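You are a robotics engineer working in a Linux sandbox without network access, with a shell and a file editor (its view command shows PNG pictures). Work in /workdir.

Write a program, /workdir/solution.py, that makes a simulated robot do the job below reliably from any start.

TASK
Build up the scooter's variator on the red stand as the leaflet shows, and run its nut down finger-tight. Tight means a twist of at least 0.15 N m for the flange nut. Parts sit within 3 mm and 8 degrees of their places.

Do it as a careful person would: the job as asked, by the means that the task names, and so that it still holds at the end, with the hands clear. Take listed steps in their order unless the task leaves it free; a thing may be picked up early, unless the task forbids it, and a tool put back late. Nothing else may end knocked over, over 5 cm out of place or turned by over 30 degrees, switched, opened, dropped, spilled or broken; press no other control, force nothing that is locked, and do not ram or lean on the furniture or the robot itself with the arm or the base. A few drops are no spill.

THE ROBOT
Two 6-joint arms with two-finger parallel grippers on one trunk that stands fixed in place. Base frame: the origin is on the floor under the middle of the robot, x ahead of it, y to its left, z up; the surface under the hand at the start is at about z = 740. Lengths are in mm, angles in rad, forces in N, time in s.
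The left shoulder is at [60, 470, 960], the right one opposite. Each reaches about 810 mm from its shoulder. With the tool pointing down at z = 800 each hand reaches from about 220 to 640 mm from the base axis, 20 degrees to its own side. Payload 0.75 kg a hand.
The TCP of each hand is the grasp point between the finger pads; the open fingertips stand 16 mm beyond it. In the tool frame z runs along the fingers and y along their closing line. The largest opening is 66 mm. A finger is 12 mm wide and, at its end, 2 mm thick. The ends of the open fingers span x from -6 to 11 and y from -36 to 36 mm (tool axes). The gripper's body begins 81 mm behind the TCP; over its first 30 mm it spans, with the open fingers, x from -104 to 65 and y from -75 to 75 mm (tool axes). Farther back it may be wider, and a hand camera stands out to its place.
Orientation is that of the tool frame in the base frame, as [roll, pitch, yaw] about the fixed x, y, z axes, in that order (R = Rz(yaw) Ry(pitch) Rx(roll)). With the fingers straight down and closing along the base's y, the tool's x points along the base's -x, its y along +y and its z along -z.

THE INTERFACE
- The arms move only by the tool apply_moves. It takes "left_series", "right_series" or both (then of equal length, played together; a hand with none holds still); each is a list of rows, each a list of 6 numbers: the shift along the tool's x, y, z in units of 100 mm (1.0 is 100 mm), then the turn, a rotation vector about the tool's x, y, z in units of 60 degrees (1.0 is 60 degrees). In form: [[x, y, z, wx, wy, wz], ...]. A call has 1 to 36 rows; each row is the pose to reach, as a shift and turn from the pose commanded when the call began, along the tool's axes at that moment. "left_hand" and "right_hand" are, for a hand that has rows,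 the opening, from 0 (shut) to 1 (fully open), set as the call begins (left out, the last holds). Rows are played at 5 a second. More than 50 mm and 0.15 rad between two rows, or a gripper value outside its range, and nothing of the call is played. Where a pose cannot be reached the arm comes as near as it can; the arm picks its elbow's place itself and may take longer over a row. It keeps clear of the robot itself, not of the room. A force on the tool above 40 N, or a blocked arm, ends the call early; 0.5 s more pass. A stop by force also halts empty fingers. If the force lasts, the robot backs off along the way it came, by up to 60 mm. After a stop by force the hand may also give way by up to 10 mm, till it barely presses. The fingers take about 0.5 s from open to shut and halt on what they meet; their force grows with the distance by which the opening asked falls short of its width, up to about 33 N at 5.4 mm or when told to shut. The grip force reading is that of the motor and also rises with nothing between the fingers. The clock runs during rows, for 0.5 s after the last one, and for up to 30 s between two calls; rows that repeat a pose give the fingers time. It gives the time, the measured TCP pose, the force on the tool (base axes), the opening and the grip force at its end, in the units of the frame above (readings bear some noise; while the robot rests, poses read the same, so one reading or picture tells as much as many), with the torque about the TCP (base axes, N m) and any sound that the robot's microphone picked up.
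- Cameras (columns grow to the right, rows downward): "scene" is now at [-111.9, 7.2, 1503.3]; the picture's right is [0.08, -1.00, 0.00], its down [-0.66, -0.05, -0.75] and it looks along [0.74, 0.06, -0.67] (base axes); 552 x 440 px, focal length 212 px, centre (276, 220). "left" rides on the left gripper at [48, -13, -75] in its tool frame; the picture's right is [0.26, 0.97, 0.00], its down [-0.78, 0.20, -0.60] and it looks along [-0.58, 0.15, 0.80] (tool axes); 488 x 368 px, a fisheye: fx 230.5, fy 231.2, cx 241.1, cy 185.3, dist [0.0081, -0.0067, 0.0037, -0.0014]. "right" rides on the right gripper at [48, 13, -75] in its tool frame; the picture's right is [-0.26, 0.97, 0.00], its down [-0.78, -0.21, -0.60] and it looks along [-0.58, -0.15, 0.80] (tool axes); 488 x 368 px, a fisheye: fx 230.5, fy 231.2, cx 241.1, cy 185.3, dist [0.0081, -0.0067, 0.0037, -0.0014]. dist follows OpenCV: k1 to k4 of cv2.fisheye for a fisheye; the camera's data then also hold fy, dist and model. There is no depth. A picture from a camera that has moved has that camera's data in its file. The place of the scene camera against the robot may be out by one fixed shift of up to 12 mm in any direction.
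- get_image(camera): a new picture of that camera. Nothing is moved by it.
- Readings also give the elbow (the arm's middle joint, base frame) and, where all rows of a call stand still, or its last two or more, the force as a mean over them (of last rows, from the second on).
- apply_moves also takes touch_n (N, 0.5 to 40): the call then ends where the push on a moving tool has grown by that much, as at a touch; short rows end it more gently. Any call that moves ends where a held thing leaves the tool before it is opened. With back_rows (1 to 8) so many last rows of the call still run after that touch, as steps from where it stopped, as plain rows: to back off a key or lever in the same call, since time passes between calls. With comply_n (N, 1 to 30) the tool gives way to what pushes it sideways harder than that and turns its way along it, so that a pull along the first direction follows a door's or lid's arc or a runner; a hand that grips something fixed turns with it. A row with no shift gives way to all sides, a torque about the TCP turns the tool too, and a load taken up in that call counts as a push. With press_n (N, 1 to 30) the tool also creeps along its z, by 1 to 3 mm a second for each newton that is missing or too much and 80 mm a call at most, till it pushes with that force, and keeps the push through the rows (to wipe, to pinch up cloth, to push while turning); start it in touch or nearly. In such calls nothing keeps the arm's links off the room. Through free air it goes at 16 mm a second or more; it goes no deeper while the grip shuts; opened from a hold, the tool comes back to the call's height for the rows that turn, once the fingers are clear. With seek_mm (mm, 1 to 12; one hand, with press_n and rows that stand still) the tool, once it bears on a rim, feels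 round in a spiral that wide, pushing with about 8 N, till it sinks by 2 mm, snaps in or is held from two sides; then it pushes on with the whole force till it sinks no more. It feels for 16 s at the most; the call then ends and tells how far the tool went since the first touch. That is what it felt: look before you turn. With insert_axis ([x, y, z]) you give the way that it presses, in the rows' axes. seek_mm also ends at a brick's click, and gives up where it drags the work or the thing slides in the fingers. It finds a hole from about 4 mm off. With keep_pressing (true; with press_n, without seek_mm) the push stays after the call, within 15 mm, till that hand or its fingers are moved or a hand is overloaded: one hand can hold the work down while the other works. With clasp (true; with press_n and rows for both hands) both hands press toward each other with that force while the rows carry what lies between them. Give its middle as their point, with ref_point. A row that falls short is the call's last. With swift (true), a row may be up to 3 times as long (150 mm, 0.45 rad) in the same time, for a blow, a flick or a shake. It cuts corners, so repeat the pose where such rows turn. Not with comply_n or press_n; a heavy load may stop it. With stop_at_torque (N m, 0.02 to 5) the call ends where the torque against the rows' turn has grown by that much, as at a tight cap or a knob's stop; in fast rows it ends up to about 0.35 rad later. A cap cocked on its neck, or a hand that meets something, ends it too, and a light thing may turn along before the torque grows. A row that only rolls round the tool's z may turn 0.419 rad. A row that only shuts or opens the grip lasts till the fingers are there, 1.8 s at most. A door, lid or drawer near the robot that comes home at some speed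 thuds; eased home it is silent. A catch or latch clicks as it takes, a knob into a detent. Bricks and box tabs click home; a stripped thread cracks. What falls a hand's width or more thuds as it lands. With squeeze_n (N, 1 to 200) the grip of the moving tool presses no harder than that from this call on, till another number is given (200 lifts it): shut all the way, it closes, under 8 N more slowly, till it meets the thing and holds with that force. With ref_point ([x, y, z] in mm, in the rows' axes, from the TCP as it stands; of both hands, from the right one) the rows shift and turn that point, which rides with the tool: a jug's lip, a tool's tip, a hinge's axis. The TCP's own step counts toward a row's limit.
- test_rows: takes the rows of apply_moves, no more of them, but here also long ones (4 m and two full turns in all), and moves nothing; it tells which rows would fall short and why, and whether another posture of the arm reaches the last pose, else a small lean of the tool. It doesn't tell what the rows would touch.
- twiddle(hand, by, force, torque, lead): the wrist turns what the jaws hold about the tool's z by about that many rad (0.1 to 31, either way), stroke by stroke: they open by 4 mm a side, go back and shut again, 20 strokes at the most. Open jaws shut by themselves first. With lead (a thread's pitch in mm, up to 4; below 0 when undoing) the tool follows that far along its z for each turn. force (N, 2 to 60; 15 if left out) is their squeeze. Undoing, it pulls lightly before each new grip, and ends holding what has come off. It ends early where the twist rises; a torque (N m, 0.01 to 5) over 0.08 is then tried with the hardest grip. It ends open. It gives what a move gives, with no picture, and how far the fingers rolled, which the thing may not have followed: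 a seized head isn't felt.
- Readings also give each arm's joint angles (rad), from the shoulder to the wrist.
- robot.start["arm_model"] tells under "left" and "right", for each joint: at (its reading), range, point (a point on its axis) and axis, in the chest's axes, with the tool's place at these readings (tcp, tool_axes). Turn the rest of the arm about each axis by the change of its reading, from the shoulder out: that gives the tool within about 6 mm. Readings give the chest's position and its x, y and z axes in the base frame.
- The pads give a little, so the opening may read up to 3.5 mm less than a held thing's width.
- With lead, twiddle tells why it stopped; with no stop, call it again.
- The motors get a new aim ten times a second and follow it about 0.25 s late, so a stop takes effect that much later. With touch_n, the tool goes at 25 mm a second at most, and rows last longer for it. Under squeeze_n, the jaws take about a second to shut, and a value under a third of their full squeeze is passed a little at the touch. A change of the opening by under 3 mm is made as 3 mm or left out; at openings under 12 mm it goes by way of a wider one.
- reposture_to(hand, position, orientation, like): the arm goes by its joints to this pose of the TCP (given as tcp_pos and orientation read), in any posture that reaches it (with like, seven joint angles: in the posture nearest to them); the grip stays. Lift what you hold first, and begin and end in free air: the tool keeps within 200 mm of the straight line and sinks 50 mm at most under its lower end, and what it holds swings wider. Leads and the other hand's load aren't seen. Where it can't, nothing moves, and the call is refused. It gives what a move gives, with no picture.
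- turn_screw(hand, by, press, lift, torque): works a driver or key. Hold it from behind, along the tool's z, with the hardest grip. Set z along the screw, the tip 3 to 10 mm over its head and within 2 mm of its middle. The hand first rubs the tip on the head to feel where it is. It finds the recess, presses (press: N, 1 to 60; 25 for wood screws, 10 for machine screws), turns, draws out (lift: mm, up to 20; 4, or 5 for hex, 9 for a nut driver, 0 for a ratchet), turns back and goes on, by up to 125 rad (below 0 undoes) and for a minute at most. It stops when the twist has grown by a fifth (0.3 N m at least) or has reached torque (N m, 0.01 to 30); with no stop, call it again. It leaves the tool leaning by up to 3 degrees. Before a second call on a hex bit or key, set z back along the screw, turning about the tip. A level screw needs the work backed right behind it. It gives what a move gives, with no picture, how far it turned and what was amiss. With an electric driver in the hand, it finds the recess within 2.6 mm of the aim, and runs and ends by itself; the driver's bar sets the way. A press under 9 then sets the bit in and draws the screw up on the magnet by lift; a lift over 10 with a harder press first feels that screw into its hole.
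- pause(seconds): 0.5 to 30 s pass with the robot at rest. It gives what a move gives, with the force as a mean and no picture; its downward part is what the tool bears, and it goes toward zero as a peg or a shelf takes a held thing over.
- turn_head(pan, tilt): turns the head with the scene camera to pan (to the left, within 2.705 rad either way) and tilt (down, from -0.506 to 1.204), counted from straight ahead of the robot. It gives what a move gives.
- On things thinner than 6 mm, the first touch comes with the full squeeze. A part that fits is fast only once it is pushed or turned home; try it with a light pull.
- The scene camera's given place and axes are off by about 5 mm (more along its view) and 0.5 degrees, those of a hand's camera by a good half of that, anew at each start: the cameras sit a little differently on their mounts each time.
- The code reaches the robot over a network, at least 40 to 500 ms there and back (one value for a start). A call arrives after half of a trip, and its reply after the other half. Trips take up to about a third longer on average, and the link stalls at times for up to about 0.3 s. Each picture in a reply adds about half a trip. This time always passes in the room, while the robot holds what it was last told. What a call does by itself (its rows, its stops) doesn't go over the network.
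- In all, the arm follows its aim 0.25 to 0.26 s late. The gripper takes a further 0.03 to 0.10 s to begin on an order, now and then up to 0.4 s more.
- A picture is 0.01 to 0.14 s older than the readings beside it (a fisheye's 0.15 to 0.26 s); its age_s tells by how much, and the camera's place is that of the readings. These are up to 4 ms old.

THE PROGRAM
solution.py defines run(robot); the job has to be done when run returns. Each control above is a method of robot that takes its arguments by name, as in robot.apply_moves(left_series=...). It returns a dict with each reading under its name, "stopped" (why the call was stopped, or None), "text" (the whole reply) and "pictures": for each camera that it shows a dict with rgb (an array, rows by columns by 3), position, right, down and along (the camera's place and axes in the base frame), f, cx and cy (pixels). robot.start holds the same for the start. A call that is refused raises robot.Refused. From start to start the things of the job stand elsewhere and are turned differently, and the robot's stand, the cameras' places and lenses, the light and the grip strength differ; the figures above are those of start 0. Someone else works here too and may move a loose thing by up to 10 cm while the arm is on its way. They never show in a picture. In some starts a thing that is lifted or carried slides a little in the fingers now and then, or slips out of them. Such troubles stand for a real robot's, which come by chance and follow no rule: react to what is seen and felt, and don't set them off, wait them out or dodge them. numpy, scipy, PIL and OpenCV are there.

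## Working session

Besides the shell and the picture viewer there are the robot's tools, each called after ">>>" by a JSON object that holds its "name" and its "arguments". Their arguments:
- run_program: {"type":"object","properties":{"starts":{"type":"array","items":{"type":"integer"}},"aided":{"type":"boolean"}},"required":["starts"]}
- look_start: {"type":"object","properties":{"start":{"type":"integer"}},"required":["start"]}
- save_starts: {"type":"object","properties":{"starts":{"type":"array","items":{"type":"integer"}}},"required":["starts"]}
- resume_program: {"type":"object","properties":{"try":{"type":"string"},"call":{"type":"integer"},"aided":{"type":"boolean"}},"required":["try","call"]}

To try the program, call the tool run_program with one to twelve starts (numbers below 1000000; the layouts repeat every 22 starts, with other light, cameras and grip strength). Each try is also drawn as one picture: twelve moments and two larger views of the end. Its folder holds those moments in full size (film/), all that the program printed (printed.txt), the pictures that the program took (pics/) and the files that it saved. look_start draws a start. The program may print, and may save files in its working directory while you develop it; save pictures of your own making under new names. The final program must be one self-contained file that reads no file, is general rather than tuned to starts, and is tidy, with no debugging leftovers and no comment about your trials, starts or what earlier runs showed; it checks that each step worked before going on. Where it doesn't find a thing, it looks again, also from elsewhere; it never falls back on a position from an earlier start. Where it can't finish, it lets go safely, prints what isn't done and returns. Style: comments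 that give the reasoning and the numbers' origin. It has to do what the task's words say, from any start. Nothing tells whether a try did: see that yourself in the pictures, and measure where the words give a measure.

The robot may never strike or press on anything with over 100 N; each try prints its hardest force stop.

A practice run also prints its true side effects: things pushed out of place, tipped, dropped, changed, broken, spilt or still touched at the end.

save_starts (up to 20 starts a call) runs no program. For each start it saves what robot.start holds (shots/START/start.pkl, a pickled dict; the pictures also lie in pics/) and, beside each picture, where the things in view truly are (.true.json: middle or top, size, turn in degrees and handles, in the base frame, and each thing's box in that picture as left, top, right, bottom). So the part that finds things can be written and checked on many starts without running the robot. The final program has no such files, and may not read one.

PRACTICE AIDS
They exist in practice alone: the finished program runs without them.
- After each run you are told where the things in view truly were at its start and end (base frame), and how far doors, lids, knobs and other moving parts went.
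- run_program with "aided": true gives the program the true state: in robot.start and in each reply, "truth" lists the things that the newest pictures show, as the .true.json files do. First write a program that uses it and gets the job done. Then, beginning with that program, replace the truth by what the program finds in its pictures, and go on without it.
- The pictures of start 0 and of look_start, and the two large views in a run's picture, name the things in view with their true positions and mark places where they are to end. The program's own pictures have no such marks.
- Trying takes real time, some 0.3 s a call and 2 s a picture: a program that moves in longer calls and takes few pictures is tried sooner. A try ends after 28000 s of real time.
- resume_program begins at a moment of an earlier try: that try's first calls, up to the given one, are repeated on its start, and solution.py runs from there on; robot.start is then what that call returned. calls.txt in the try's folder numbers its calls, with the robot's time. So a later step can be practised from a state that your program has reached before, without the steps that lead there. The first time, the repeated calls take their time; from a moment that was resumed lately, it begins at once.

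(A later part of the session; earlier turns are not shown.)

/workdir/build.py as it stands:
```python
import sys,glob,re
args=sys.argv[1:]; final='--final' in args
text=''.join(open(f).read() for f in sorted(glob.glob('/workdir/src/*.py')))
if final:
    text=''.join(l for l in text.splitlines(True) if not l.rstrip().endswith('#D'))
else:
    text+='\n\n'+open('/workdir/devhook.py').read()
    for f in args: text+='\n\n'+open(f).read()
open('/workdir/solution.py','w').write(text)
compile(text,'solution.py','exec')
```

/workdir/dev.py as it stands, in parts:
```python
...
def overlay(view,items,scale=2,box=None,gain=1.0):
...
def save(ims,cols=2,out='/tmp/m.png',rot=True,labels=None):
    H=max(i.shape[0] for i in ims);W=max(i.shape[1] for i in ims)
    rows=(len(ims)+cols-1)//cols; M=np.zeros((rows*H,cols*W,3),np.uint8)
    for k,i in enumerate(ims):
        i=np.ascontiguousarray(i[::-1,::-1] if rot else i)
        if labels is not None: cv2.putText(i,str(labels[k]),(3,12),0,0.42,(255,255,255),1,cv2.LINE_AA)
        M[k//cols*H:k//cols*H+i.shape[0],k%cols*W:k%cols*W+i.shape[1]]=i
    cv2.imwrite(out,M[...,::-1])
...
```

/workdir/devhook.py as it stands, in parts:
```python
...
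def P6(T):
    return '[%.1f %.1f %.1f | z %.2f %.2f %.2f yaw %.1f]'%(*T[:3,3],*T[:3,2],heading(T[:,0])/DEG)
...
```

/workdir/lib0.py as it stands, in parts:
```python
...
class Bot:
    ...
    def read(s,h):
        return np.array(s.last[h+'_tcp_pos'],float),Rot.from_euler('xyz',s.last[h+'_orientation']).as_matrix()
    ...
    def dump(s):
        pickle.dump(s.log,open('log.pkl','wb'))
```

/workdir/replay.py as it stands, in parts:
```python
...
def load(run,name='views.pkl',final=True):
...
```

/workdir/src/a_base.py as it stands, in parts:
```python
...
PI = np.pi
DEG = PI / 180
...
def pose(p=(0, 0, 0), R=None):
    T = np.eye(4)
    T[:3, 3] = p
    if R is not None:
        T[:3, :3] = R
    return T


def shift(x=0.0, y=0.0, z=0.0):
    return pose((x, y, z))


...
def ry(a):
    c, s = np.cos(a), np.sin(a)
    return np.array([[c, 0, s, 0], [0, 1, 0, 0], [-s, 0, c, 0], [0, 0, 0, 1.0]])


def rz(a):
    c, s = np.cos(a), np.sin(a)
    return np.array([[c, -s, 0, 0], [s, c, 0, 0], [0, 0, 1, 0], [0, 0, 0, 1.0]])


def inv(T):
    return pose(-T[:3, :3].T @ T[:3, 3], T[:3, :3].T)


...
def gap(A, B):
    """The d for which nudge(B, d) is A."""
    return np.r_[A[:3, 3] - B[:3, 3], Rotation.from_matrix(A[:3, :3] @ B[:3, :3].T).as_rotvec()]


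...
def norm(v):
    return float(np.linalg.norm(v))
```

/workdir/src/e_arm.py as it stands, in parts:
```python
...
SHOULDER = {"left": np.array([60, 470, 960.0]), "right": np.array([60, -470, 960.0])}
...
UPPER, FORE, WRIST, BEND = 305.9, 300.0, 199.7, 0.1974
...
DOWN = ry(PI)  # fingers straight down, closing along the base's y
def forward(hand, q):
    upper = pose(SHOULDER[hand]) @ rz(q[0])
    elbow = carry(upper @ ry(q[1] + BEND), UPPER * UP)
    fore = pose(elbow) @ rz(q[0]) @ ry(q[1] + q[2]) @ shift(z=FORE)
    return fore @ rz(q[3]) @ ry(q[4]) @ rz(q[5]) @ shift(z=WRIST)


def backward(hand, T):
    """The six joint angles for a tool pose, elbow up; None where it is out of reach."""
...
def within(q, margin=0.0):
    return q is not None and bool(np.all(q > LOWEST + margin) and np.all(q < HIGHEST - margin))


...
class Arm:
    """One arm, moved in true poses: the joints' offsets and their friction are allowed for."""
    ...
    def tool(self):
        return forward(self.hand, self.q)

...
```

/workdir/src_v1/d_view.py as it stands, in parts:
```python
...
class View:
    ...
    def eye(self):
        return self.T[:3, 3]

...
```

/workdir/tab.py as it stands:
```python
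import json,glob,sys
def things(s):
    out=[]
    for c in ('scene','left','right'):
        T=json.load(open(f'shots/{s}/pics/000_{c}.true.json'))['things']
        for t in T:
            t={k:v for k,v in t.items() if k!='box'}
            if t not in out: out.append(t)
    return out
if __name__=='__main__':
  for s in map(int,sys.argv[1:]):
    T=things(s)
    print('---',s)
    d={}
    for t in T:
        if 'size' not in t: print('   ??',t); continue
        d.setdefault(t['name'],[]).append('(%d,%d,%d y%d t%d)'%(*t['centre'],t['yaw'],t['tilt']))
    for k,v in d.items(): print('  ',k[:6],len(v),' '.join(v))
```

View /workdir/runs/021_start67/film.png

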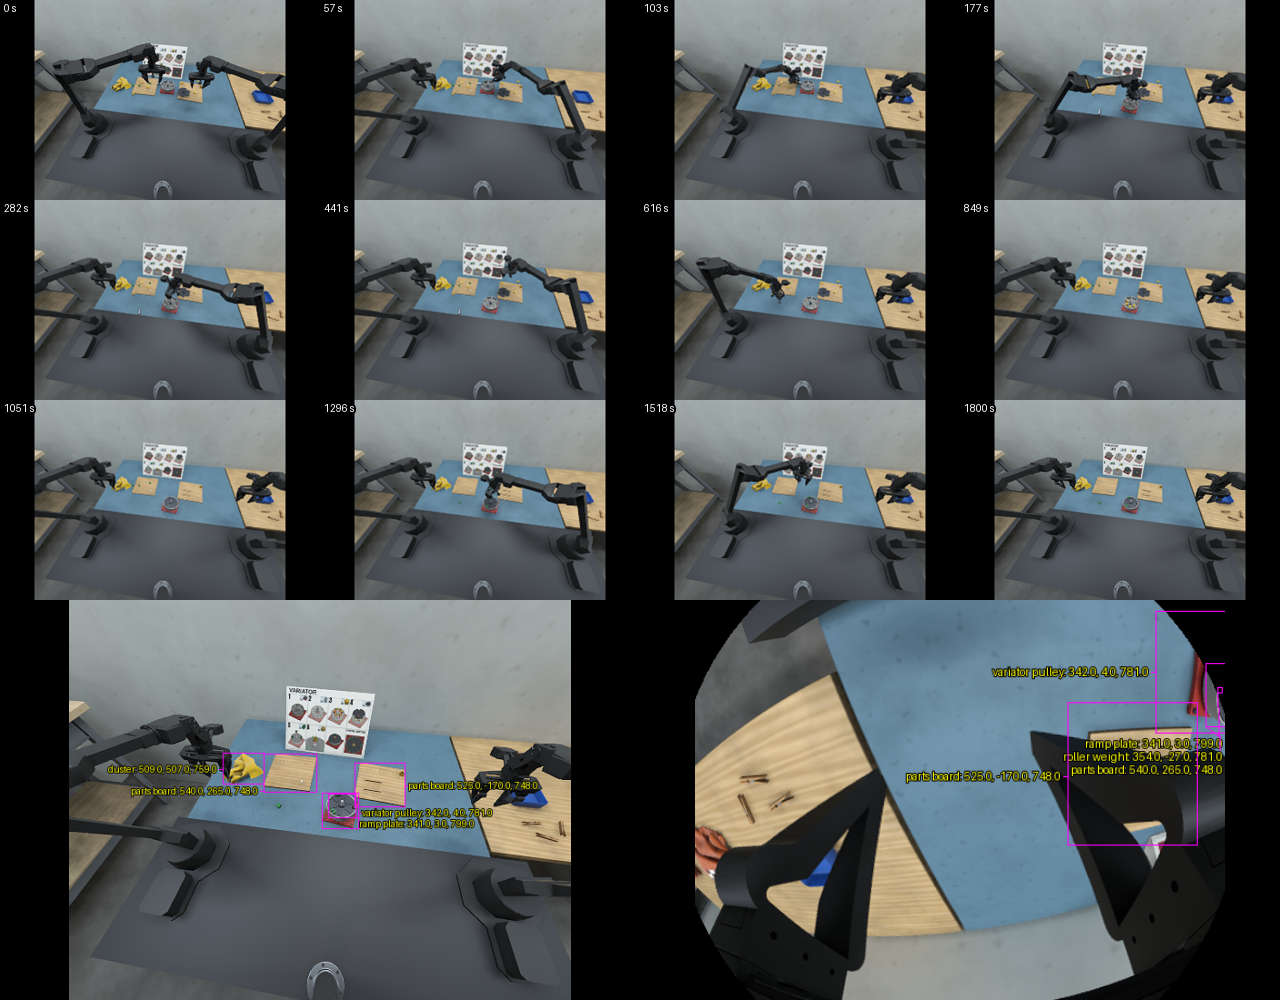

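```bash
cd /workdir; tail -5 runs/021_start67/calls.txt | cut -c1-200; tail -22 runs/021_start67/printed.txt | cut -c1-220; echo; tail -3 runs/021_start81/calls.txt | cut -c1-200; sed -n 1,135p runs/021_start67/printed.txt | cut -c1-200
```

```text
989 1794.1 s apply_moves
990 1794.2 s get_image
991 1797.8 s apply_moves
992 1799.3 s apply_moves
993 1800.3 s apply_moves
  examine 316 [('slide', '0.84', '[335.4 269.7 742.3 | z -0.77 0.63 0.01 yaw 101.4]'), ('slide', '0.43', '[328.7 274.3 749.7 | z -0.62 -0.78 -0.00 yaw -38.4]')]
plan slide cost inf None
  examine 317 [('slide', '0.85', '[335.1 269.8 742.4 | z -0.77 0.63 0.02 yaw 117.6]'), ('slide', '0.48', '[328.6 274.3 749.3 | z -0.62 -0.78 -0.01 yaw -38.4]')]
plan slide cost inf None
  examine 318 [('slide', '0.84', '[335.1 269.9 742.3 | z -0.78 0.63 0.01 yaw 98.5]'), ('slide', '0.46', '[328.7 274.0 749.3 | z -0.63 -0.78 0.01 yaw -38.8]')]
plan slide cost inf None
  examine 319 [('slide', '0.86', '[335.2 270.0 742.1 | z -0.77 0.63 0.01 yaw 81.2]'), ('slide', '0.44', '[328.4 274.5 749.1 | z -0.62 -0.78 -0.00 yaw -38.5]')]
plan slide cost inf None
the slide could not be picked up
  stand in 320 left 0.92 267 (0.8 -1.4 0.1 | -0.1 -0.2 0.1)
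calibrated [ 0.7 -0.1  0.1 -3.1 -0.9  1.1 -0.1 -0.   0.5 -1.5  0.5 -3.2] rms 0.67 29
[('yellow', [586.0, -281.0, 757.0])]
no slide is in sight
Traceback (most recent call last):
  File "solution.py", line 2249, in run
    fitter.do_step(kind, count)
    ~~~~~~~~~~~~~~^^^^^^^^^^^^^
  File "solution.py", line 2232, in do_step
    raise Trouble(f"the {kind} step kept going wrong")
<run_path>.Trouble: the slide step kept going wrong
stopping: the slide step kept going wrong
not done: slide, nut

625 1358.1 s apply_moves
626 1363.1 s apply_moves
627 1365.3 s apply_moves
left fingers [ 3.1 -3.1 -0.3  0.2  0.3  0.1] [np.float32(0.99), np.float32(1.0), np.float32(0.99), np.float32(0.95)]
right fingers [ 0.1 -1.4  3.3  0.1  0.1  0.2] [np.float32(1.0), np.float32(1.0), np.float32(0.99), np.float32(1.0)]
discover [(np.float32(0.17), '[522.1 120.5 734.6 | z 0.06 -0.01 1.00 yaw 98.9]'), (np.float32(0.78), '[534.2 53.3 732.1 | z -0.02 -0.05 1.00 yaw 89.8]'), (np.float32(0.83), '[537.4 52.9 738.9 | z -0.0
  stand in 8 left 0.81 697 (-0.3 -1.2 0.3 | 2.5 -1.6 0.7)
  stand in 9 left 0.78 778 (-7.2 -6.6 -4.6 | 2.1 -0.7 -0.9)
  stand in 10 left 0.82 721 (-4.6 0.8 -6.3 | 3.0 -0.6 0.3)
  stand in 11 right 0.76 754 (-9.1 0.5 7.6 | 2.4 1.9 -2.5)
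  stand in 12 right 0.73 845 (-8.9 1.4 5.7 | 3.3 1.6 -2.4)
  stand in 13 right 0.72 693 (-10.7 2.9 2.1 | 3.7 1.2 -1.9)
marks [ 1.   1.8 -0.7  3.6 -0.7  2. ]
calibrated [ 0.8 -0.3  0.2 -3.2 -0.3  1.3  0.1  0.2  0.2 -1.5  0.7 -3.3] rms 1.22 6
  stand in 8 left 0.86 709 (0.4 0.4 0.3 | 0.4 0.4 -0.3)
  stand in 9 left 0.83 774 (0.3 -0.6 -1.3 | 0.2 0.3 -0.5)
  stand in 10 left 0.87 719 (-0.0 -0.3 -0.4 | 0.4 0.4 -0.7)
  stand in 11 right 0.77 778 (-0.5 0.5 -0.8 | 0.4 -0.2 0.1)
  stand in 12 right 0.77 842 (0.4 -0.1 -0.4 | 0.2 0.0 0.2)
  stand in 13 right 0.77 688 (0.3 -0.1 -0.1 | -0.0 0.1 -0.0)
  stand in 2 left 0.89 640 (-0.5 -0.2 -0.8 | 0.2 0.2 -0.4)
  stand in 3 left 0.85 928 (0.5 -0.4 -0.5 | 0.2 0.1 -0.4)
  stand in 6 right 0.78 823 (-0.0 0.4 -1.9 | 0.5 0.1 0.2)
  stand in 7 right 0.70 896 (1.5 2.6 -3.4 | 0.2 0.3 0.3)
calibrated [ 0.8 -0.2  0.2 -3.2 -0.8  1.1 -0.1 -0.   0.5 -1.5  0.6 -3.2] rms 0.8 10
leaflet 686.2784345787426 [-122.   363.5]
   plate [493.6 -111.0 762.6 | z 0.00 0.00 1.00 yaw 78.2] 0.72 0.63 [0.46, 0.51, 0.52, 0.54, 0.55, 0.57]
   plate [493.5 -110.6 762.9 | z 0.00 0.00 1.00 yaw 78.2] 0.72 0.63 [0.47, 0.51, 0.52, 0.54, 0.54, 0.57]
   boss [574.2 129.4 750.4 | z 0.06 -1.00 -0.00 yaw 1.5] 0.59 0.57 [0.4, 0.42, 0.61, 0.65]
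   boss [575.0 129.8 750.9 | z -0.10 -0.99 -0.00 yaw -16.9] 0.52 0.51 [0.39, 0.41, 0.51, 0.56]
[('plate', [494.0, -111.0, 763.0]), ('boss', [574.0, 129.0, 750.0]), ('yellow', [569.0, 304.0, 757.0]), ('yellow', [613.0, -95.0, 757.0]), ('yellow', [419.0, 353.0, 748.0]), ('yellow', [585.0, -281.0,
CHECKPOINT survey call 35 cpu 15
goal [350.  18.] blocking [('boss', array([574., 129., 750.]))]
  examine 14 [('boss', '0.67', '[578.5 128.9 750.4 | z 0.07 -1.00 -0.03 yaw -42.3]'), ('boss', '0.45', '[574.9 134.2 756.7 | z -0.05 -0.98 0.18 yaw 74.7]')]
  examine 15 [('boss', '0.60', '[578.0 129.4 751.1 | z 0.07 -1.00 -0.04 yaw -49.3]'), ('boss', '0.46', '[571.0 128.9 750.0 | z 0.02 -1.00 0.06 yaw 67.2]')]
plan boss cost 98 ('left', 22, 'lean 38', 34, False)
  pre-grasp 16 0.63 (-0.3 -0.3 -0.4 | -1.1 -0.0 -1.2)
  at grasp (0.5 -0.3 1.1 | 0.1 0.1 -0.1)
  hold 17 w 20.6 0.80 0.80 86 (0.1 0.0 -0.5 | 0.0 -0.5 0.0)
  hold 18 w 20.6 0.72 0.72 86 (-0.0 0.1 0.4 | -0.0 0.3 -0.0)
   press 2 (0.0 0.0 -0.1 | 0.0 -0.0 0.0) [-1.1, 0.5, 4.6]
  laid [341.1 262.1 835.2 | z -0.07 -0.02 -1.00 yaw -99.6] foot 815.0 lean 46
goal [350.  18.] blocking []
drag left [350.  18.] lean 25
  stand in 19 left 0.90 748 (-0.5 0.1 0.5 | 0.0 0.2 -0.0)
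  drag behind [-1.6 -5.8 -0. ] [25.7, -10.8, -2.7] (-13.3 3.8 0.6 | 0.2 -0.7 1.9)
  drag behind [-5.1 -5.7 -0. ] [23.9, -5.7, -1.6] (-44.4 -0.9 1.0 | 0.2 -0.6 2.4)
  drag behind [-1.5 -0.4 -0. ] [19.2, -2.7, -2.0] (-82.8 -10.7 1.7 | 0.1 -0.8 2.5)
  drag behind [ 3.3  5.2 -0. ] [20.9, -9.2, -3.4] (-122.2 -20.9 2.2 | 0.3 -0.5 1.6)
  drag behind [-0.5  2.7 -0. ] [18.7, -10.1, -3.1] (-153.2 -22.9 2.7 | -0.0 -0.4 2.1)
  drag behind [-2.1  0.3 -0. ] [17.6, -3.8, -7.5] (-179.1 -24.1 2.8 | 0.0 -0.5 2.3)
  stand in 20 left 0.90 797 (6.0 -4.6 1.0 | 0.1 0.3 -4.8)
calibrated [ 0.7 -0.2  0.2 -3.2 -0.9  1.1 -0.1 -0.   0.5 -1.5  0.6 -3.2] rms 0.78 12
goal [335.   0.] blocking []
drag left [335.   0.] lean 0
  stand in 21 left 0.93 679 (-0.3 0.1 1.4 | 0.1 0.2 0.0)
  drag behind [-1.4 -0.1 -0. ] [19.3, -10.3, -7.6] (-11.8 -7.0 0.4 | 0.5 -1.2 1.4)
  drag behind [-2.3 -1.6 -0. ] [21.1, -11.3, -6.2] (-21.4 -11.1 0.4 | 0.8 -1.0 1.9)
  stand in 22 left 0.91 733 (0.2 0.2 0.7 | 0.0 0.2 -3.6)
calibrated [ 0.7 -0.2  0.2 -3.2 -0.9  1.1 -0.1 -0.   0.5 -1.5  0.6 -3.2] rms 0.75 14
goal [350.   0.] blocking []
drag left [350.   0.] lean 0
  stand in 23 left 0.92 687 (-0.3 -0.0 1.1 | -0.2 0.1 -0.0)
  drag behind [6.5 3.7 0. ] [-24.3, 17.8, 3.2] (5.8 -4.9 -1.4 | 0.7 1.8 -1.5)
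  stand in 24 left 0.91 709 (-2.4 3.3 0.6 | 0.2 0.2 1.3)
calibrated [ 0.7 -0.1  0.2 -3.2 -0.9  1.1 -0.1 -0.   0.5 -1.5  0.6 -3.2] rms 0.73 16
no boss is in sight
  stand in 26 left 0.91 746 (-0.3 -0.6 0.4 | -0.2 0.2 -0.1)
calibrated [ 0.7 -0.1  0.1 -3.1 -0.9  1.1 -0.1 -0.   0.5 -1.5  0.6 -3.2] rms 0.72 17
   plate [494.3 -110.1 763.1 | z -0.00 -0.01 1.00 yaw 78.5] 0.65 0.57 [0.43, 0.45, 0.47, 0.5, 0.54]
   plate [494.4 -110.2 762.9 | z -0.00 -0.01 1.00 yaw 78.5] 0.65 0.57 [0.42, 0.45, 0.47, 0.49, 0.54]
   boss [474.9 172.0 760.3 | z -0.01 -1.00 0.09 yaw 81.7] 0.37 0.29 [0.17, 0.17, 0.34]
   boss [474.4 171.9 759.9 | z -0.01 -1.00 0.10 yaw 100.2] 0.36 0.29 [0.15, 0.18, 0.34]
[('plate', [494.0, -110.0, 763.0]), ('boss', [475.0, 172.0, 760.0]), ('yellow', [612.0, -93.0, 757.0]), ('yellow', [585.0, -276.0, 757.0]), ('yellow', [420.0, 356.0, 748.0]), ('yellow', [569.0, 304.0,
  examine 37 [('boss', '0.34', '[478.4 178.1 770.3 | z -0.01 -0.95 0.31 yaw 92.0]'), ('boss', '0.21', '[485.5 202.5 773.8 | z 0.61 -0.00 0.79 yaw -176.8]')]
  examine 38 [('boss', '0.26', '[478.3 178.4 770.9 | z -0.01 -0.95 0.31 yaw 92.2]'), ('boss', '0.25', '[479.6 202.3 775.8 | z 0.27 0.03 0.96 yaw -159.3]')]
  examine 39 [('boss', '0.20', '[478.0 178.6 771.5 | z -0.01 -0.95 0.31 yaw 92.0]'), ('boss', '0.19', '[479.5 202.3 775.9 | z 0.27 0.03 0.96 yaw -159.3]')]
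no boss is in sight
  stand in 40 left 0.89 741 (0.3 -0.0 0.5 | 0.1 0.1 0.0)
calibrated [ 0.7 -0.1  0.1 -3.1 -0.9  1.1 -0.1 -0.   0.5 -1.5  0.6 -3.2] rms 0.71 18
   plate [494.4 -110.1 763.2 | z -0.00 -0.01 1.00 yaw 78.4] 0.66 0.58 [0.43, 0.45, 0.5, 0.5, 0.54]
   plate [494.4 -110.1 763.2 | z -0.00 -0.01 1.00 yaw 78.4] 0.65 0.58 [0.43, 0.45, 0.5, 0.5, 0.54]
[('plate', [494.0, -110.0, 763.0]), ('yellow', [510.0, 233.0, 757.0]), ('yellow', [570.0, 305.0, 757.0]), ('yellow', [420.0, 352.0, 748.0]), ('yellow', [659.0, -257.0, 748.0]), ('yellow', [504.0, -215
no boss is in sight
  stand in 51 right 0.84 759 (-0.5 1.7 0.3 | -0.0 -0.1 0.0)
calibrated [ 0.7 -0.1  0.1 -3.1 -0.9  1.1 -0.1 -0.   0.5 -1.5  0.6 -3.2] rms 0.69 19
   plate [494.7 -109.9 763.1 | z -0.00 -0.01 1.00 yaw 78.5] 0.66 0.58 [0.46, 0.46, 0.5, 0.52, 0.53]
   plate [494.7 -109.9 763.1 | z -0.00 -0.01 1.00 yaw 78.5] 0.65 0.58 [0.46, 0.46, 0.5, 0.52, 0.53]
   boss [473.0 169.6 760.0 | z -0.04 -1.00 0.05 yaw 103.6] 0.46 0.36 [-0.02, 0.19, 0.21, 0.45]
   boss [455.5 193.4 759.8 | z -1.00 -0.03 0.08 yaw 0.8] 0.23 0.13 [0.06, 0.15]
[('plate', [495.0, -110.0, 763.0]), ('boss', [473.0, 170.0, 760.0]), ('yellow', [570.0, 305.0, 757.0]), ('yellow', [585.0, -281.0, 757.0]), ('yellow', [612.0, -93.0, 757.0]), ('yellow', [420.0, 353.0,
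  examine 62 [('boss', '0.39', '[478.1 177.2 769.1 | z -0.02 -0.95 0.30 yaw 91.8]'), ('boss', '0.20', '[486.1 202.3 772.8 | z 0.62 -0.02 0.78 yaw -177.0]')]
  examine 64 [('boss', '0.20', '[478.2 177.2 769.2 | z -0.01 -0.95 0.31 yaw 92.0]'), ('boss', '0.20', '[476.3 180.5 762.6 | z -0.02 -0.87 0.49 yaw 86.1]')]
no boss is in sight
  stand in 65 left 0.90 728 (0.2 -1.3 0.7 | -0.2 0.1 -0.1)
calibrated [ 0.7 -0.1  0.1 -3.1 -0.9  1.1 -0.1 -0.   0.5 -1.5  0.6 -3.2] rms 0.69 20
   plate [494.6 -110.8 763.5 | z 0.00 -0.00 1.00 yaw 78.4] 0.73 0.62 [0.45, 0.47, 0.5, 0.51, 0.57]
   plate [494.6 -110.8 763.5 | z 0.00 -0.00 1.00 yaw 78.4] 0.73 0.62 [0.45, 0.47, 0.5, 0.51, 0.57]
   boss [477.4 214.2 760.0 | z -0.15 -0.99 -0.07 yaw -96.3] 0.24 0.19 [0.05, 0.16, 0.26]
   boss [471.8 206.0 760.1 | z 0.61 -0.79 -0.04 yaw -66.3] 0.24 0.10 [0.04, 0.1]
[('plate', [495.0, -111.0, 763.0]), ('yellow', [612.0, -94.0, 757.0]), ('yellow', [569.0, 305.0, 757.0]), ('yellow', [589.0, -282.0, 757.0]), ('yellow', [420.0, 353.0, 748.0]), ('yellow', [659.0, -258
no boss is in sight
  stand in 76 right 0.83 759 (-0.1 1.5 0.1 | -0.0 -0.2 0.0)
calibrated [ 0.7 -0.1  0.1 -3.1 -0.9  1.1 -0.2 -0.   0.5 -1.5  0.6 -3.2] rms 0.67 21
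   plate [494.2 -110.1 762.7 | z 0.00 -0.01 1.00 yaw -41.6] 0.74 0.62 [0.4, 0.46, 0.49, 0.49, 0.56]
   plate [494.2 -110.1 762.7 | z 0.00 -0.01 1.00 yaw -41.6] 0.74 0.62 [0.4, 0.46, 0.49, 0.49, 0.56]
[('plate', [494.0, -110.0, 763.0]), ('yellow', [570.0, 306.0, 757.0]), ('yellow', [611.0, -93.0, 757.0]), ('yellow', [585.0, -280.0, 757.0]), ('yellow', [511.0, 233.0, 757.0]), ('yellow', [421.0, 352.
no boss is in sight
  stand in 87 left 0.89 729 (0.1 -1.4 0.2 | -0.0 0.1 -0.0)
calibrated [ 0.7 -0.1  0.1 -3.1 -0.9  1.1 -0.2 -0.   0.5 -1.5  0.6 -3.2] rms 0.66 22
   plate [494.2 -109.8 762.9 | z -0.00 -0.01 1.00 yaw 78.5] 0.66 0.56 [0.42, 0.44, 0.45, 0.49, 0.49]
   plate [494.2 -109.8 762.9 | z -0.00 -0.01 1.00 yaw 78.5] 0.65 0.56 [0.42, 0.44, 0.45, 0.49, 0.49]
   boss [241.1 249.7 751.0 | z -1.00 -0.02 -0.00 yaw -94.3] 0.63 0.33 [0.5]
   boss [250.9 262.2 751.0 | z 0.11 -0.99 -0.03 yaw -135.0] 0.51 0.21 [0.27]
[('plate', [494.0, -110.0, 763.0]), ('boss', [241.0, 250.0, 751.0]), ('yellow', [570.0, 305.0, 757.0]), ('yellow', [585.0, -280.0, 757.0]), ('yellow', [421.0, 352.0, 748.0]), ('yellow', [613.0, -94.0,
  examine 98 [('boss', '0.41', '[240.9 253.6 754.4 | z 0.83 0.33 0.45 yaw -161.5]'), ('boss', '0.41', '[240.0 247.7 750.8 | z -1.00 -0.03 0.01 yaw -44.8]')]
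  examine 99 [('boss', '0.65', '[241.0 246.2 749.7 | z -0.99 -0.14 0.03 yaw -21.6]'), ('boss', '0.32', '[240.8 253.7 754.7 | z 0.83 0.32 0.45 yaw -162.0]')]
plan boss cost 92 ('left', 22, 'lean 42', 34, False)
  pre-grasp 100 0.74 (-1.6 1.5 0.3 | 0.4 -2.8 0.4)
  at grasp (-1.1 -0.4 0.6 | -0.1 -0.4 -0.4)
  hold 101 w 21.0 0.74 0.74 97 (-0.2 0.1 -0.9 | -0.0 -0.3 0.0)
  hold 102 w 21.0 0.87 0.87 97 (0.1 0.0 0.3 | -0.1 -0.2 0.2)
   press 2 (0.3 -1.0 -3.5 | -0.0 -0.1 0.1) [-9.5, 4.1, 9.9]
  laid [336.4 269.2 758.5 | z 0.01 -0.00 -1.00 yaw 140.2] foot 739.0 lean 49
  examine 103 [('boss', '0.62', '[338.2 269.6 757.9 | z 0.00 -0.02 -1.00 yaw 140.1]'), ('boss', '0.44', '[346.7 265.0 761.4 | z -0.40 0.03 0.92 yaw -1.1]')]
  examine 104 [('boss', '0.67', '[338.7 269.4 756.7 | z -0.01 0.00 -1.00 yaw 140.0]'), ('boss', '0.36', '[346.4 274.6 760.7 | z -0.26 -0.38 0.89 yaw 61.6]')]
plan boss cost 1 ('left', 22, 'lean 1', 34, True)
  pre-grasp 105 0.61 (-0.2 -0.0 0.4 | -0.8 -0.4 0.1)
  at grasp (0.0 -0.0 -0.5 | -0.0 0.0 -0.0)
  hold 106 w 21.0 0.74 0.74 90 (0.0 0.6 -0.2 | -0.0 0.1 -0.2)
  hold 107 w 21.0 0.73 0.73 90 (-0.1 0.1 -0.2 | 0.5 1.1 -0.0)
  stand in 107 left 0.91 587 (-0.2 -0.1 0.3 | 0.0 0.1 0.1)
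  feel (0, 0) over (-0.2 0.6 72.1 | 0.0 0.1 -0.1) then (-0.4 0.8 60.2 | 0.2 -0.1 -0.3) top 69.4 [2.3, -2.2, 3.7]
  down (0.1 -0.3 2.4 | 0.2 0.0 -0.0) [1.3, -3.2, 2.8]
  stand in 108 left 0.94 650 (0.6 -0.4 1.0 | 0.0 -0.1 -0.0)
  stand in 109 left 0.96 635 (-0.8 0.4 0.7 | -0.0 -0.0 0.0)
  seat boss 0.51 0.52 78 [0.1 0.7 32.8 | z -0.02 0.04 -1.00 yaw -135.0] (-0.5 0.4 0.2 | -2.4 -0.9 0.0)
CHECKPOINT boss1 call 332 cpu 58
```

```bash
cd /workdir; cat replay.py; cat dev.py; cat t22.py; cat res.py; sed -n 36,62p runs/021_start67/calls.txt
```

```text
exec(open('/workdir/dev.py').read())
class FakeArm:
    def __init__(s,hand): s.hand=hand; s.mat=None; s.side=1 if hand=='left' else -1
def load(run,name='views.pkl',final=True):
    D=pickle.load(open(f'/workdir/runs/{run}/{name}','rb'))
    arms={h:FakeArm(h) for h in HANDS}; V=[]
    _VIEWS.clear()
    for d in D:
        a=arms[d['hand']]; a.offset=d['offset'].copy(); a.mount=d['mount']; a.told_mount=d['told']; a.width=d['width']
        a.held=(SHAPES[d['held'][0]],d['held'][1]) if d['held'] else None
        v=HandView(d['pic'],a,d['read']); v.marks=d['marks']; v.T0=d['T']; v.truth=d.get('truth'); v.call=d.get('call'); V.append(v)
    return arms,V
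def show_masks(c):
    im=(c.view.rgb*0.5).astype(np.uint8)
    for k,col in ('yellow',(255,255,0)),('green',(0,255,0)),('grey',(255,255,255)),('red',(255,0,0)): im[c.masks[k]]=col
    return im
def marks(v,scale=2,box=None,gain=1.0):
    return overlay(v,[((STAND if k=='stand' else SHAPES[k]),v.T@T) for k,T,_ in v.marks],scale,box,gain)
def gallery(V,idx=None,r=55,scale=3,cols=6,out='/tmp/m.png',plain=False,gain=1.0,skip=('stand',)):
    ims=[];lab=[]
    for v in V:
        if idx is not None and v.index not in idx: continue
        m=[x for x in v.marks if x[0] not in skip]
        if not m: continue
        c=v.pixel((v.T@m[0][1])[:3,3])
        if plain: ims.append(overlay(v,[],scale,(c,r),gain)); lab.append(v.index)
        ims.append(marks(v,scale,(c,r),gain)); lab.append('%d %s'%(v.index,m[0][2]))
    if out: save(ims,cols=cols,labels=lab,out=out)
    return ims,lab
import glob,pickle,json,sys,time
for f in sorted(glob.glob('/workdir/src/*.py')): exec(compile(open(f).read(),f,'exec'))
exec(open('/workdir/devhook.py').read())
np.set_printoptions(suppress=True,linewidth=200,precision=2)
def camT(p):
    u,_,v=np.linalg.svd(np.c_[p['right'],p['down'],p['along']]); return pose(p['position'],u@v)
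def overlay(view,items,scale=2,box=None,gain=1.0):
    im=cv2.resize(np.clip(view.rgb*gain,0,255).astype(np.uint8),None,fx=scale,fy=scale,interpolation=cv2.INTER_CUBIC)
    for k,(shape,T) in enumerate(items):
        pts,_=view.edges(shape,T)
        for uv in (view.pixel(carry(T,pts))+0.5)*scale-0.5:
            cv2.circle(im,(int(uv[0]*16),int(uv[1]*16)),10,[(255,0,255),(255,0,0),(0,0,255),(0,255,255)][k%4],-1,cv2.LINE_AA,4)
    if box is not None:
        c,r=box; c=(np.array(c)*scale).astype(int); r=int(r*scale)
        im=cv2.copyMakeBorder(im,2*r,2*r,2*r,2*r,0); c=np.clip(c,-r,[im.shape[1]-3*r-2*r+r,im.shape[0]-3*r-2*r+r])+2*r; im=im[c[1]-r:c[1]+r,c[0]-r:c[0]+r]
    return im
def save(ims,cols=2,out='/tmp/m.png',rot=True,labels=None):
    H=max(i.shape[0] for i in ims);W=max(i.shape[1] for i in ims)
    rows=(len(ims)+cols-1)//cols; M=np.zeros((rows*H,cols*W,3),np.uint8)
    for k,i in enumerate(ims):
        i=np.ascontiguousarray(i[::-1,::-1] if rot else i)
        if labels is not None: cv2.putText(i,str(labels[k]),(3,12),0,0.42,(255,255,255),1,cv2.LINE_AA)
        M[k//cols*H:k//cols*H+i.shape[0],k%cols*W:k%cols*W+i.shape[1]]=i
    cv2.imwrite(out,M[...,::-1])
def refine(make,params,obs,free,spans=(4,3,2,2,1.5),prior=None,psig=2.0):
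    """obs: list of [views, T]; params dict -> jointly refined with the poses. make(params, spacing-frozen)"""
    names=list(free); p0=dict(params)
    prior=spread(20,10) if prior is None else prior
    T0=[o[1].copy() for o in obs]
    for span in spans:
        sh=make(params); alt=[]
        for n in names:
            for eps in (0.01,-0.01):
                q=dict(params); q[n]+=eps; s2=make(q)
                if len(s2.points)==len(sh.points): break
            alt.append((s2,eps))
        N=len(names)+6*len(obs); Js=[];rs=[];ws=[]
        for k,(views,T) in enumerate(obs):
          for v in views:
            eye=carry(inv(T),v.eye); allp,allt=sh.edges(eye); pts,tan=v.edges(sh,T)
            if len(pts)==0: continue
            idx=np.argmin(np.linalg.norm(allp[None]-pts[:,None],axis=2)+np.linalg.norm(allt[None]-tan[:,None],axis=2),1)
            w=carry(T,pts); uv,nr=v.across(w,tan@T[:3,:3].T); off,cl=v.find_edges(uv,nr,span)
            push=np.stack([((v.pixel(w+0.1*e)-uv)*nr).sum(1)/0.1 for e in np.eye(3)],1)
            J=np.zeros((len(pts),N)); J[:,len(names)+6*k:len(names)+6*k+6]=np.c_[push,np.cross(w-T[:3,3],push)]
            for j,(s2,eps) in enumerate(alt):
                e2=s2.edges(eye)[0]
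                if len(e2)==len(allp): J[:,j]=(((e2[idx]-pts)/eps@T[:3,:3].T)*push).sum(1)
            Js.append(J);rs.append(off);ws.append(cl)
        J,r,cl=map(np.concatenate,(Js,rs,ws)); P=np.zeros((N,N)); g=np.zeros(N)
        for j,n in enumerate(names): P[j,j]=psig**-2; g[j]=p0[n]-params[n]
        for k,o in enumerate(obs): s=slice(len(names)+6*k,len(names)+6*k+6); P[s,s]=prior[k] if isinstance(prior,list) else prior; g[s]=gap(T0[k],o[1])
        d=np.zeros(N)
        for _ in range(5):
            w=cl/(1+((r-J@d)/(0.2*span+0.1))**2)**2/0.49; H=J.T@(J*w[:,None])+P; d=np.linalg.solve(H,J.T@(w*r)+P@g)
        params=dict(params)
        for j,n in enumerate(names): params[n]+=d[j]
        for k,o in enumerate(obs): o[1]=nudge(o[1],d[len(names)+6*k:len(names)+6*k+6])
    sd=np.sqrt(np.diag(np.linalg.inv(H)))
    print(', '.join('%s=%.2f(%.2f)'%(n,params[n],sd[j]) for j,n in enumerate(names)),'agree %.2f'%((cl*(abs(r-J@d)<0.8)).mean()))
    return params
exec(open('/workdir/replay.py').read())
import tab
def bench_of(s):
    b=Bench(); T=tab.things(s)
    for t in T:
        n=t['name']
        if n=='parts board':
            c=carry(pose(t['centre'])@rz(t['yaw']*DEG),[(-110,-110,0),(110,-110,0),(110,110,0),(-110,110,0)])[:,:2]
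            cv2.fillPoly(b.heights,[np.round((c-GRID[0,0])/CELL)[:,::-1].astype(np.int32)],BOARD)
        elif n=='duster':
            cv2.fillPoly(b.heights,[np.round((np.array(t['corners'])[:,:2]-GRID[0,0])/CELL)[:,::-1].astype(np.int32)],CLOTH)
        elif n=='variator pulley': b.stand=shift(*t['centre'][:2],TABLE)@rz(t['yaw']*DEG)
        elif 'size' in t:
            k={'steel boss':'boss','ramp plate':'plate','roller weight':'roller','slide piece':'slide','flange nut':'nut'}.get(n)
            if not k: continue
            R=rz(t['yaw']*DEG)
            h=t['foot_top_z'][1]-t['foot_top_z'][0]
            if k=='roller': R=R@(np.eye(4) if h<17 else rx(PI/2))
            elif k=='slide' and abs(t['tilt']-90)<25: R=R@(rx(PI/2) if h>16 else ry(PI/2*(1 if t['yaw']%2 else -1)))
            else: R=R@rx(t['tilt']*DEG)
            b.parts.append(Part(COLOUR[k],levelled(k,pose(t['centre'])@R),k))
    return b
class A(Arm):
    def __init__(s,h): s.hand=h; s.side=1 if h=='left' else -1; s.offset=np.zeros(6)
if __name__=='__main__':
  for s in map(int,sys.argv[1:]):
    w=Fitter.__new__(Fitter); w.bench=b=bench_of(s); w.arms=[A(h) for h in HANDS]; w.planner=P=Planner(b,w.arms)
    t0=time.time(); goal=w.working_place(); arm,T=w.stud_grasp(goal)
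    print('==',s,'goal',goal,'room %.0f'%w.slide_room(goal,[]),arm and (arm.hand,round(lean(T))),'block',[p.kind for p in b.parts if w.slide_room(goal,[p.solid],False)<6],'%.1fs'%(time.time()-t0))
    b.stand=shift(*(goal-b.stand[:2,3]))@b.stand
    import io,contextlib
    for k in 'boss','roller','plate','slide','nut':
        for p in [p for p in b.parts if p.kind==k]:
            log=[]; t0=time.time()
            for _ in range(5):
                f=io.StringIO()
                with contextlib.redirect_stdout(f): plan=P.plan(p)
                if plan is None: log.append('NONE at %s'%P6(p.T)); break
                arm,g,o,direct=plan; log.append('%s%s/%d'%(arm.hand[0],f.getvalue().split()[3],lean(p.T@g.T)))
                if direct: b.fitted.append((k,P.seating(arm,k,g,b.solids(p))[1])); break
                T=P.laying(arm,p,g,P.spots(arm,p),b.solids(p))[1]
                ups=[unit(u) for u,_ in RESTS[k]]+([-UP,unit(T[2,:3]*[1,1,0])] if SYMMETRY[k]==0 else [])
                up=max(ups,key=lambda u:u@T[2,:3]); R=upright(T[:3,:3]@up)@pose(R=T[:3,:3])
                p.T=levelled(k,shift(T[0,3],T[1,3],TABLE+foot(SHAPES[k],R))@R); p.laid+=1
            b.parts.remove(p); print(' ',k,' '.join(log),'%.0fs'%(time.time()-t0),end=';')
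    print()
import sys,subprocess,pickle
run,ck=sys.argv[1:3]
open('/workdir/exp/_res.py','w').write("""
_Fitter=Fitter
def Fitter(robot):
    w=dev_load(_Fitter,robot.r,'/workdir/runs/%s/%s.ck'); w.get_to_know=lambda:None
    do=w.do_step
    def step(kind,count):
        order=[k for k,_ in STEPS]; last=max([order.index(k) for k,_ in w.bench.fitted]+[0])
        if order.index(kind)>=last: do(kind,count)
    w.do_step=step
    return w
"""%(run,ck))
subprocess.run(['python3','/workdir/build.py','/workdir/exp/_res.py']+sys.argv[3:])
print([l for l in open('/workdir/runs/%s/printed.txt'%run) if l.startswith('CHECKPOINT '+ck+' ')])
36 81.6 s apply_moves
37 81.6 s get_image
38 85.6 s apply_moves
39 85.6 s get_image
40 92.6 s apply_moves
41 92.7 s get_image
42 94.3 s apply_moves
43 95.3 s apply_moves
44 96.7 s apply_moves
45 97.6 s apply_moves
46 98.8 s apply_moves
47 99.8 s apply_moves
48 100.9 s apply_moves
49 102.9 s apply_moves
50 103.0 s get_image
51 108.2 s apply_moves
52 108.3 s get_image
53 112.3 s apply_moves
54 113.1 s apply_moves
55 113.9 s reposture_to
56 115.0 s apply_moves
57 117.0 s apply_moves
58 122.8 s apply_moves
59 122.9 s get_image
60 124.8 s apply_moves
61 126.2 s apply_moves
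62 127.2 s apply_moves
```

```bash
cd /workdir; cat > t30.py <<'E'
exec(open('/workdir/replay.py').read())
arms,V=load('021_start67')
for i in 16,17,18,100,101,102:
    v=V[i]; print(i,v.call,np.round(v.read,2),P6(v.tool),'wrist',(v.tool[:3,3]-WRIST*v.tool[:3,2]).round())
save([overlay(V[i],[],1) for i in (17,18,102,19)],cols=2)
E
python3 t30.py; python3 - <<'E'
import pickle
s=pickle.load(open('/workdir/shots/0/start.pkl','rb'))
print(s['arm_model']['left'])
E
```

```text
16 41 [-0.38  0.96  1.1  -0.71  0.94  1.54] [577.3 150.6 784.1 | z 0.05 -0.61 -0.79 yaw 93.8] wrist [568. 272. 942.]
17 50 [-0.41  1.01  1.03 -0.72  0.97  1.52] [573.9 132.6 778.0 | z 0.02 -0.62 -0.78 yaw 93.4] wrist [571. 257. 934.]
18 52 [-0.95  0.11  2.59  1.97  0.56  0.55] [331.5 265.0 841.5 | z 0.70 -0.13 -0.70 yaw -8.2] wrist [191. 292. 981.]
100 292 [-0.52  0.63  1.86 -0.38  1.3  -0.42] [283.5 252.8 777.9 | z -0.65 -0.10 -0.75 yaw -171.3] wrist [414. 272. 928.]
101 299 [-0.57  0.54  1.98 -0.39  1.22 -0.43] [260.1 250.9 786.4 | z -0.62 -0.09 -0.78 yaw -171.4] wrist [384. 270. 942.]
102 301 [-0.23  0.58  1.95 -0.74  1.25  2.56] [339.7 272.7 800.8 | z -0.49 -0.58 -0.65 yaw 49.9] wrist [437. 388. 931.]
{'at': [0.9046, 0.28955, 0.0, 1.23988, 0.00052, 1.6263, 0.90303], 'range': [[-3.05433, 3.05433], [-1.81514, 1.22173], [0.0, 0.0], [0.03491, 3.10669], [-3.05433, 3.05433], [-1.8326, 2.19911], [-3.05433, 3.05433]], 'point': [[60.0, 470.0, -48.0], [60.0, 470.0, 0.0], [60.0, 470.0, 0.0], [148.2, 357.8, 270.5], [271.7, 200.7, 278.8], [333.4, 122.1, 282.9], [332.5, 123.3, 178.2]], 'axis': [[0.0, 0.0, -1.0], [0.7862, 0.618, 0.0], [0.0, 0.0, 0.0], [0.7862, 0.618, 0.0], [-0.6175, 0.7855, -0.0414], [0.7862, 0.618, -0.0006], [0.0092, -0.0108, 0.9999]], 'slides': [False, False, False, False, False, False, False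], 'tcp': [331.7, 124.3, 83.2], 'tool_axes': [[-1.0, 0.0008, 0.0084], [0.0009, 0.9999, 0.0108], [-0.0084, 0.0108, -0.9999]]}
```

```bash
cd /workdir; cat build.py; ls exp; grep -l test_rows exp/* ; cat > exp/e30.py <<'E'
def run(robot):
    import pickle
    rng=np.random.default_rng(0)
    arm=Arm(robot,'left'); out=[]
    poses=[shift(z=-45)@forward('left',np.array([-0.95,0.11,2.59,1.97,0.56,0.55]))]
    while len(poses)<260:
        p=rng.uniform([250,-30,745],[460,450,790])
        l=rng.uniform(20,56)*DEG; a=rng.uniform(-PI,PI)
        T=pose(p)@rz(a)@ry(l)@rz(-a)@rz(rng.uniform(-PI,PI))@DOWN
        q=backward('left',T)
        if q is None or not within(q): continue
        w=T[:3,3]-WRIST*T[:3,2]
        if norm((w-SHOULDER['left'])[:2])<330 or w[0]<230 or len(poses)%6==0: poses.append(T)
    S=inv(forward('left',arm.read))
    for T in poses:
        q=backward('left',T)
        path=[forward('left',arm.read+(q-arm.read)*(i+1)/20) for i in range(20)]
        rows=np.array([gap(S@P,np.eye(4)) for P in path])/[100,100,100,PI/3,PI/3,PI/3]
        try: t=robot.test_rows(left_series=rows.tolist())['text']
        except robot.Refused as e: t='REFUSED '+str(e)
        out.append((T,q,t))
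    pickle.dump(out,open('tests.pkl','wb'))
    for T,q,t in out[:3]: print(np.round(q,2).tolist(),t[:600])
E
python3 build.py exp/e30.py
```

```text
import sys,glob,re
args=sys.argv[1:]; final='--final' in args
text=''.join(open(f).read() for f in sorted(glob.glob('/workdir/src/*.py')))
if final:
    text=''.join(l for l in text.splitlines(True) if not l.rstrip().endswith('#D'))
else:
    text+='\n\n'+open('/workdir/devhook.py').read()
    for f in args: text+='\n\n'+open(f).read()
open('/workdir/solution.py','w').write(text)
compile(text,'solution.py','exec')
e1.py
e10.py
e11.py
e2.py
e3.py
e4.py
e5.py
e6.py
e7.py
e8.py
e9.py
```

>>> {"name": "run_program", "arguments": {"starts": [67]}}

```text
start 67: the program ran to its end; ended at 16 s after 260 calls; force stops 0; side effects: none; picture: runs/022_start67/film.png
truly, at the start (base frame, mm): variator pulley middle [532.0, 47.0, 781.0], turned -90.0 degrees; steel boss middle [578.0, 135.0, 751.0], turned 4.0 degrees; ramp plate middle [495.0, -105.0, 763.0], turned 79.0 degrees; roller weight middle [509.0, 236.0, 759.0], turned -96.0 degrees; roller weight middle [503.0, -209.0, 759.0], turned 24.0 degrees; roller weight middle [568.0, 310.0, 759.0], turned -170.0 degrees; roller weight middle [660.0, -250.0, 750.0], turned 85.0 degrees; roller weight middle [417.0, 356.0, 747.0], turned -37.0 degrees; roller weight middle [611.0, -88.0, 759.0], turned 103.0 degrees; slide piece middle [521.0, 324.0, 758.0], turned 120.0 degrees; slide piece middle [567.0, 227.0, 758.0], turned -44.0 degrees; slide piece middle [527.0, 393.0, 746.0], turned -144.0 degrees; flange nut middle [589.0, -271.0, 755.0], turned 166.0 degrees; parts board middle [525.0, -170.0, 748.0], turned -95.0 degrees; parts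 board middle [540.0, 265.0, 748.0], turned -90.0 degrees
truly, at the end (base frame, mm): variator pulley middle [532.0, 47.0, 781.0], turned -90.0 degrees; steel boss middle [578.0, 135.0, 751.0], turned 4.0 degrees; ramp plate middle [495.0, -105.0, 763.0], turned 79.0 degrees; roller weight middle [509.0, 236.0, 759.0], turned -96.0 degrees; roller weight middle [503.0, -209.0, 759.0], turned 24.0 degrees; roller weight middle [568.0, 310.0, 759.0], turned -170.0 degrees; roller weight middle [660.0, -250.0, 750.0], turned 85.0 degrees; roller weight middle [417.0, 356.0, 747.0], turned -37.0 degrees; roller weight middle [611.0, -88.0, 759.0], turned 103.0 degrees; slide piece middle [521.0, 324.0, 758.0], turned 120.0 degrees; slide piece middle [567.0, 227.0, 758.0], turned -44.0 degrees; slide piece middle [527.0, 393.0, 746.0], turned -144.0 degrees; flange nut middle [589.0, -271.0, 755.0], turned 166.0 degrees; parts board middle [525.0, -170.0, 748.0], turned -95.0 degrees; parts board middle [540.0, 265.0, 748.0], turned -90.0 degrees
[-0.95, 0.31, 2.59, 2.22, 0.66, 0.24] left hand would fall short: row 20 (row 20: joint 4 at its end (1 is at the shoulder); short by 5.0 mm and 0.855 rad; no clear posture reaches the last pose from here; it does with the tool turned by [-0.052, -0.262, 0.0] rad about the base axes)
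[-0.01, 0.55, 2.44, -1.89, 0.88, -1.35] left hand would fall short: row 20 (row 20: joint 4 at its end (1 is at the shoulder); short by 7.0 mm and 1.344 rad; another posture of the arm reaches the last pose)
[-0.23, 0.11, 2.86, -2.38, 0.36, -1.39] left hand would fall short: row 19, 20 (row 19: joint 4 at its end (1 is at the shoulder); short by 5.0 mm and 0.681 rad; no clear posture reaches the last pose from here; it does with the tool turned by [0.227, 0.105, 0.052] rad about the base axes)
```

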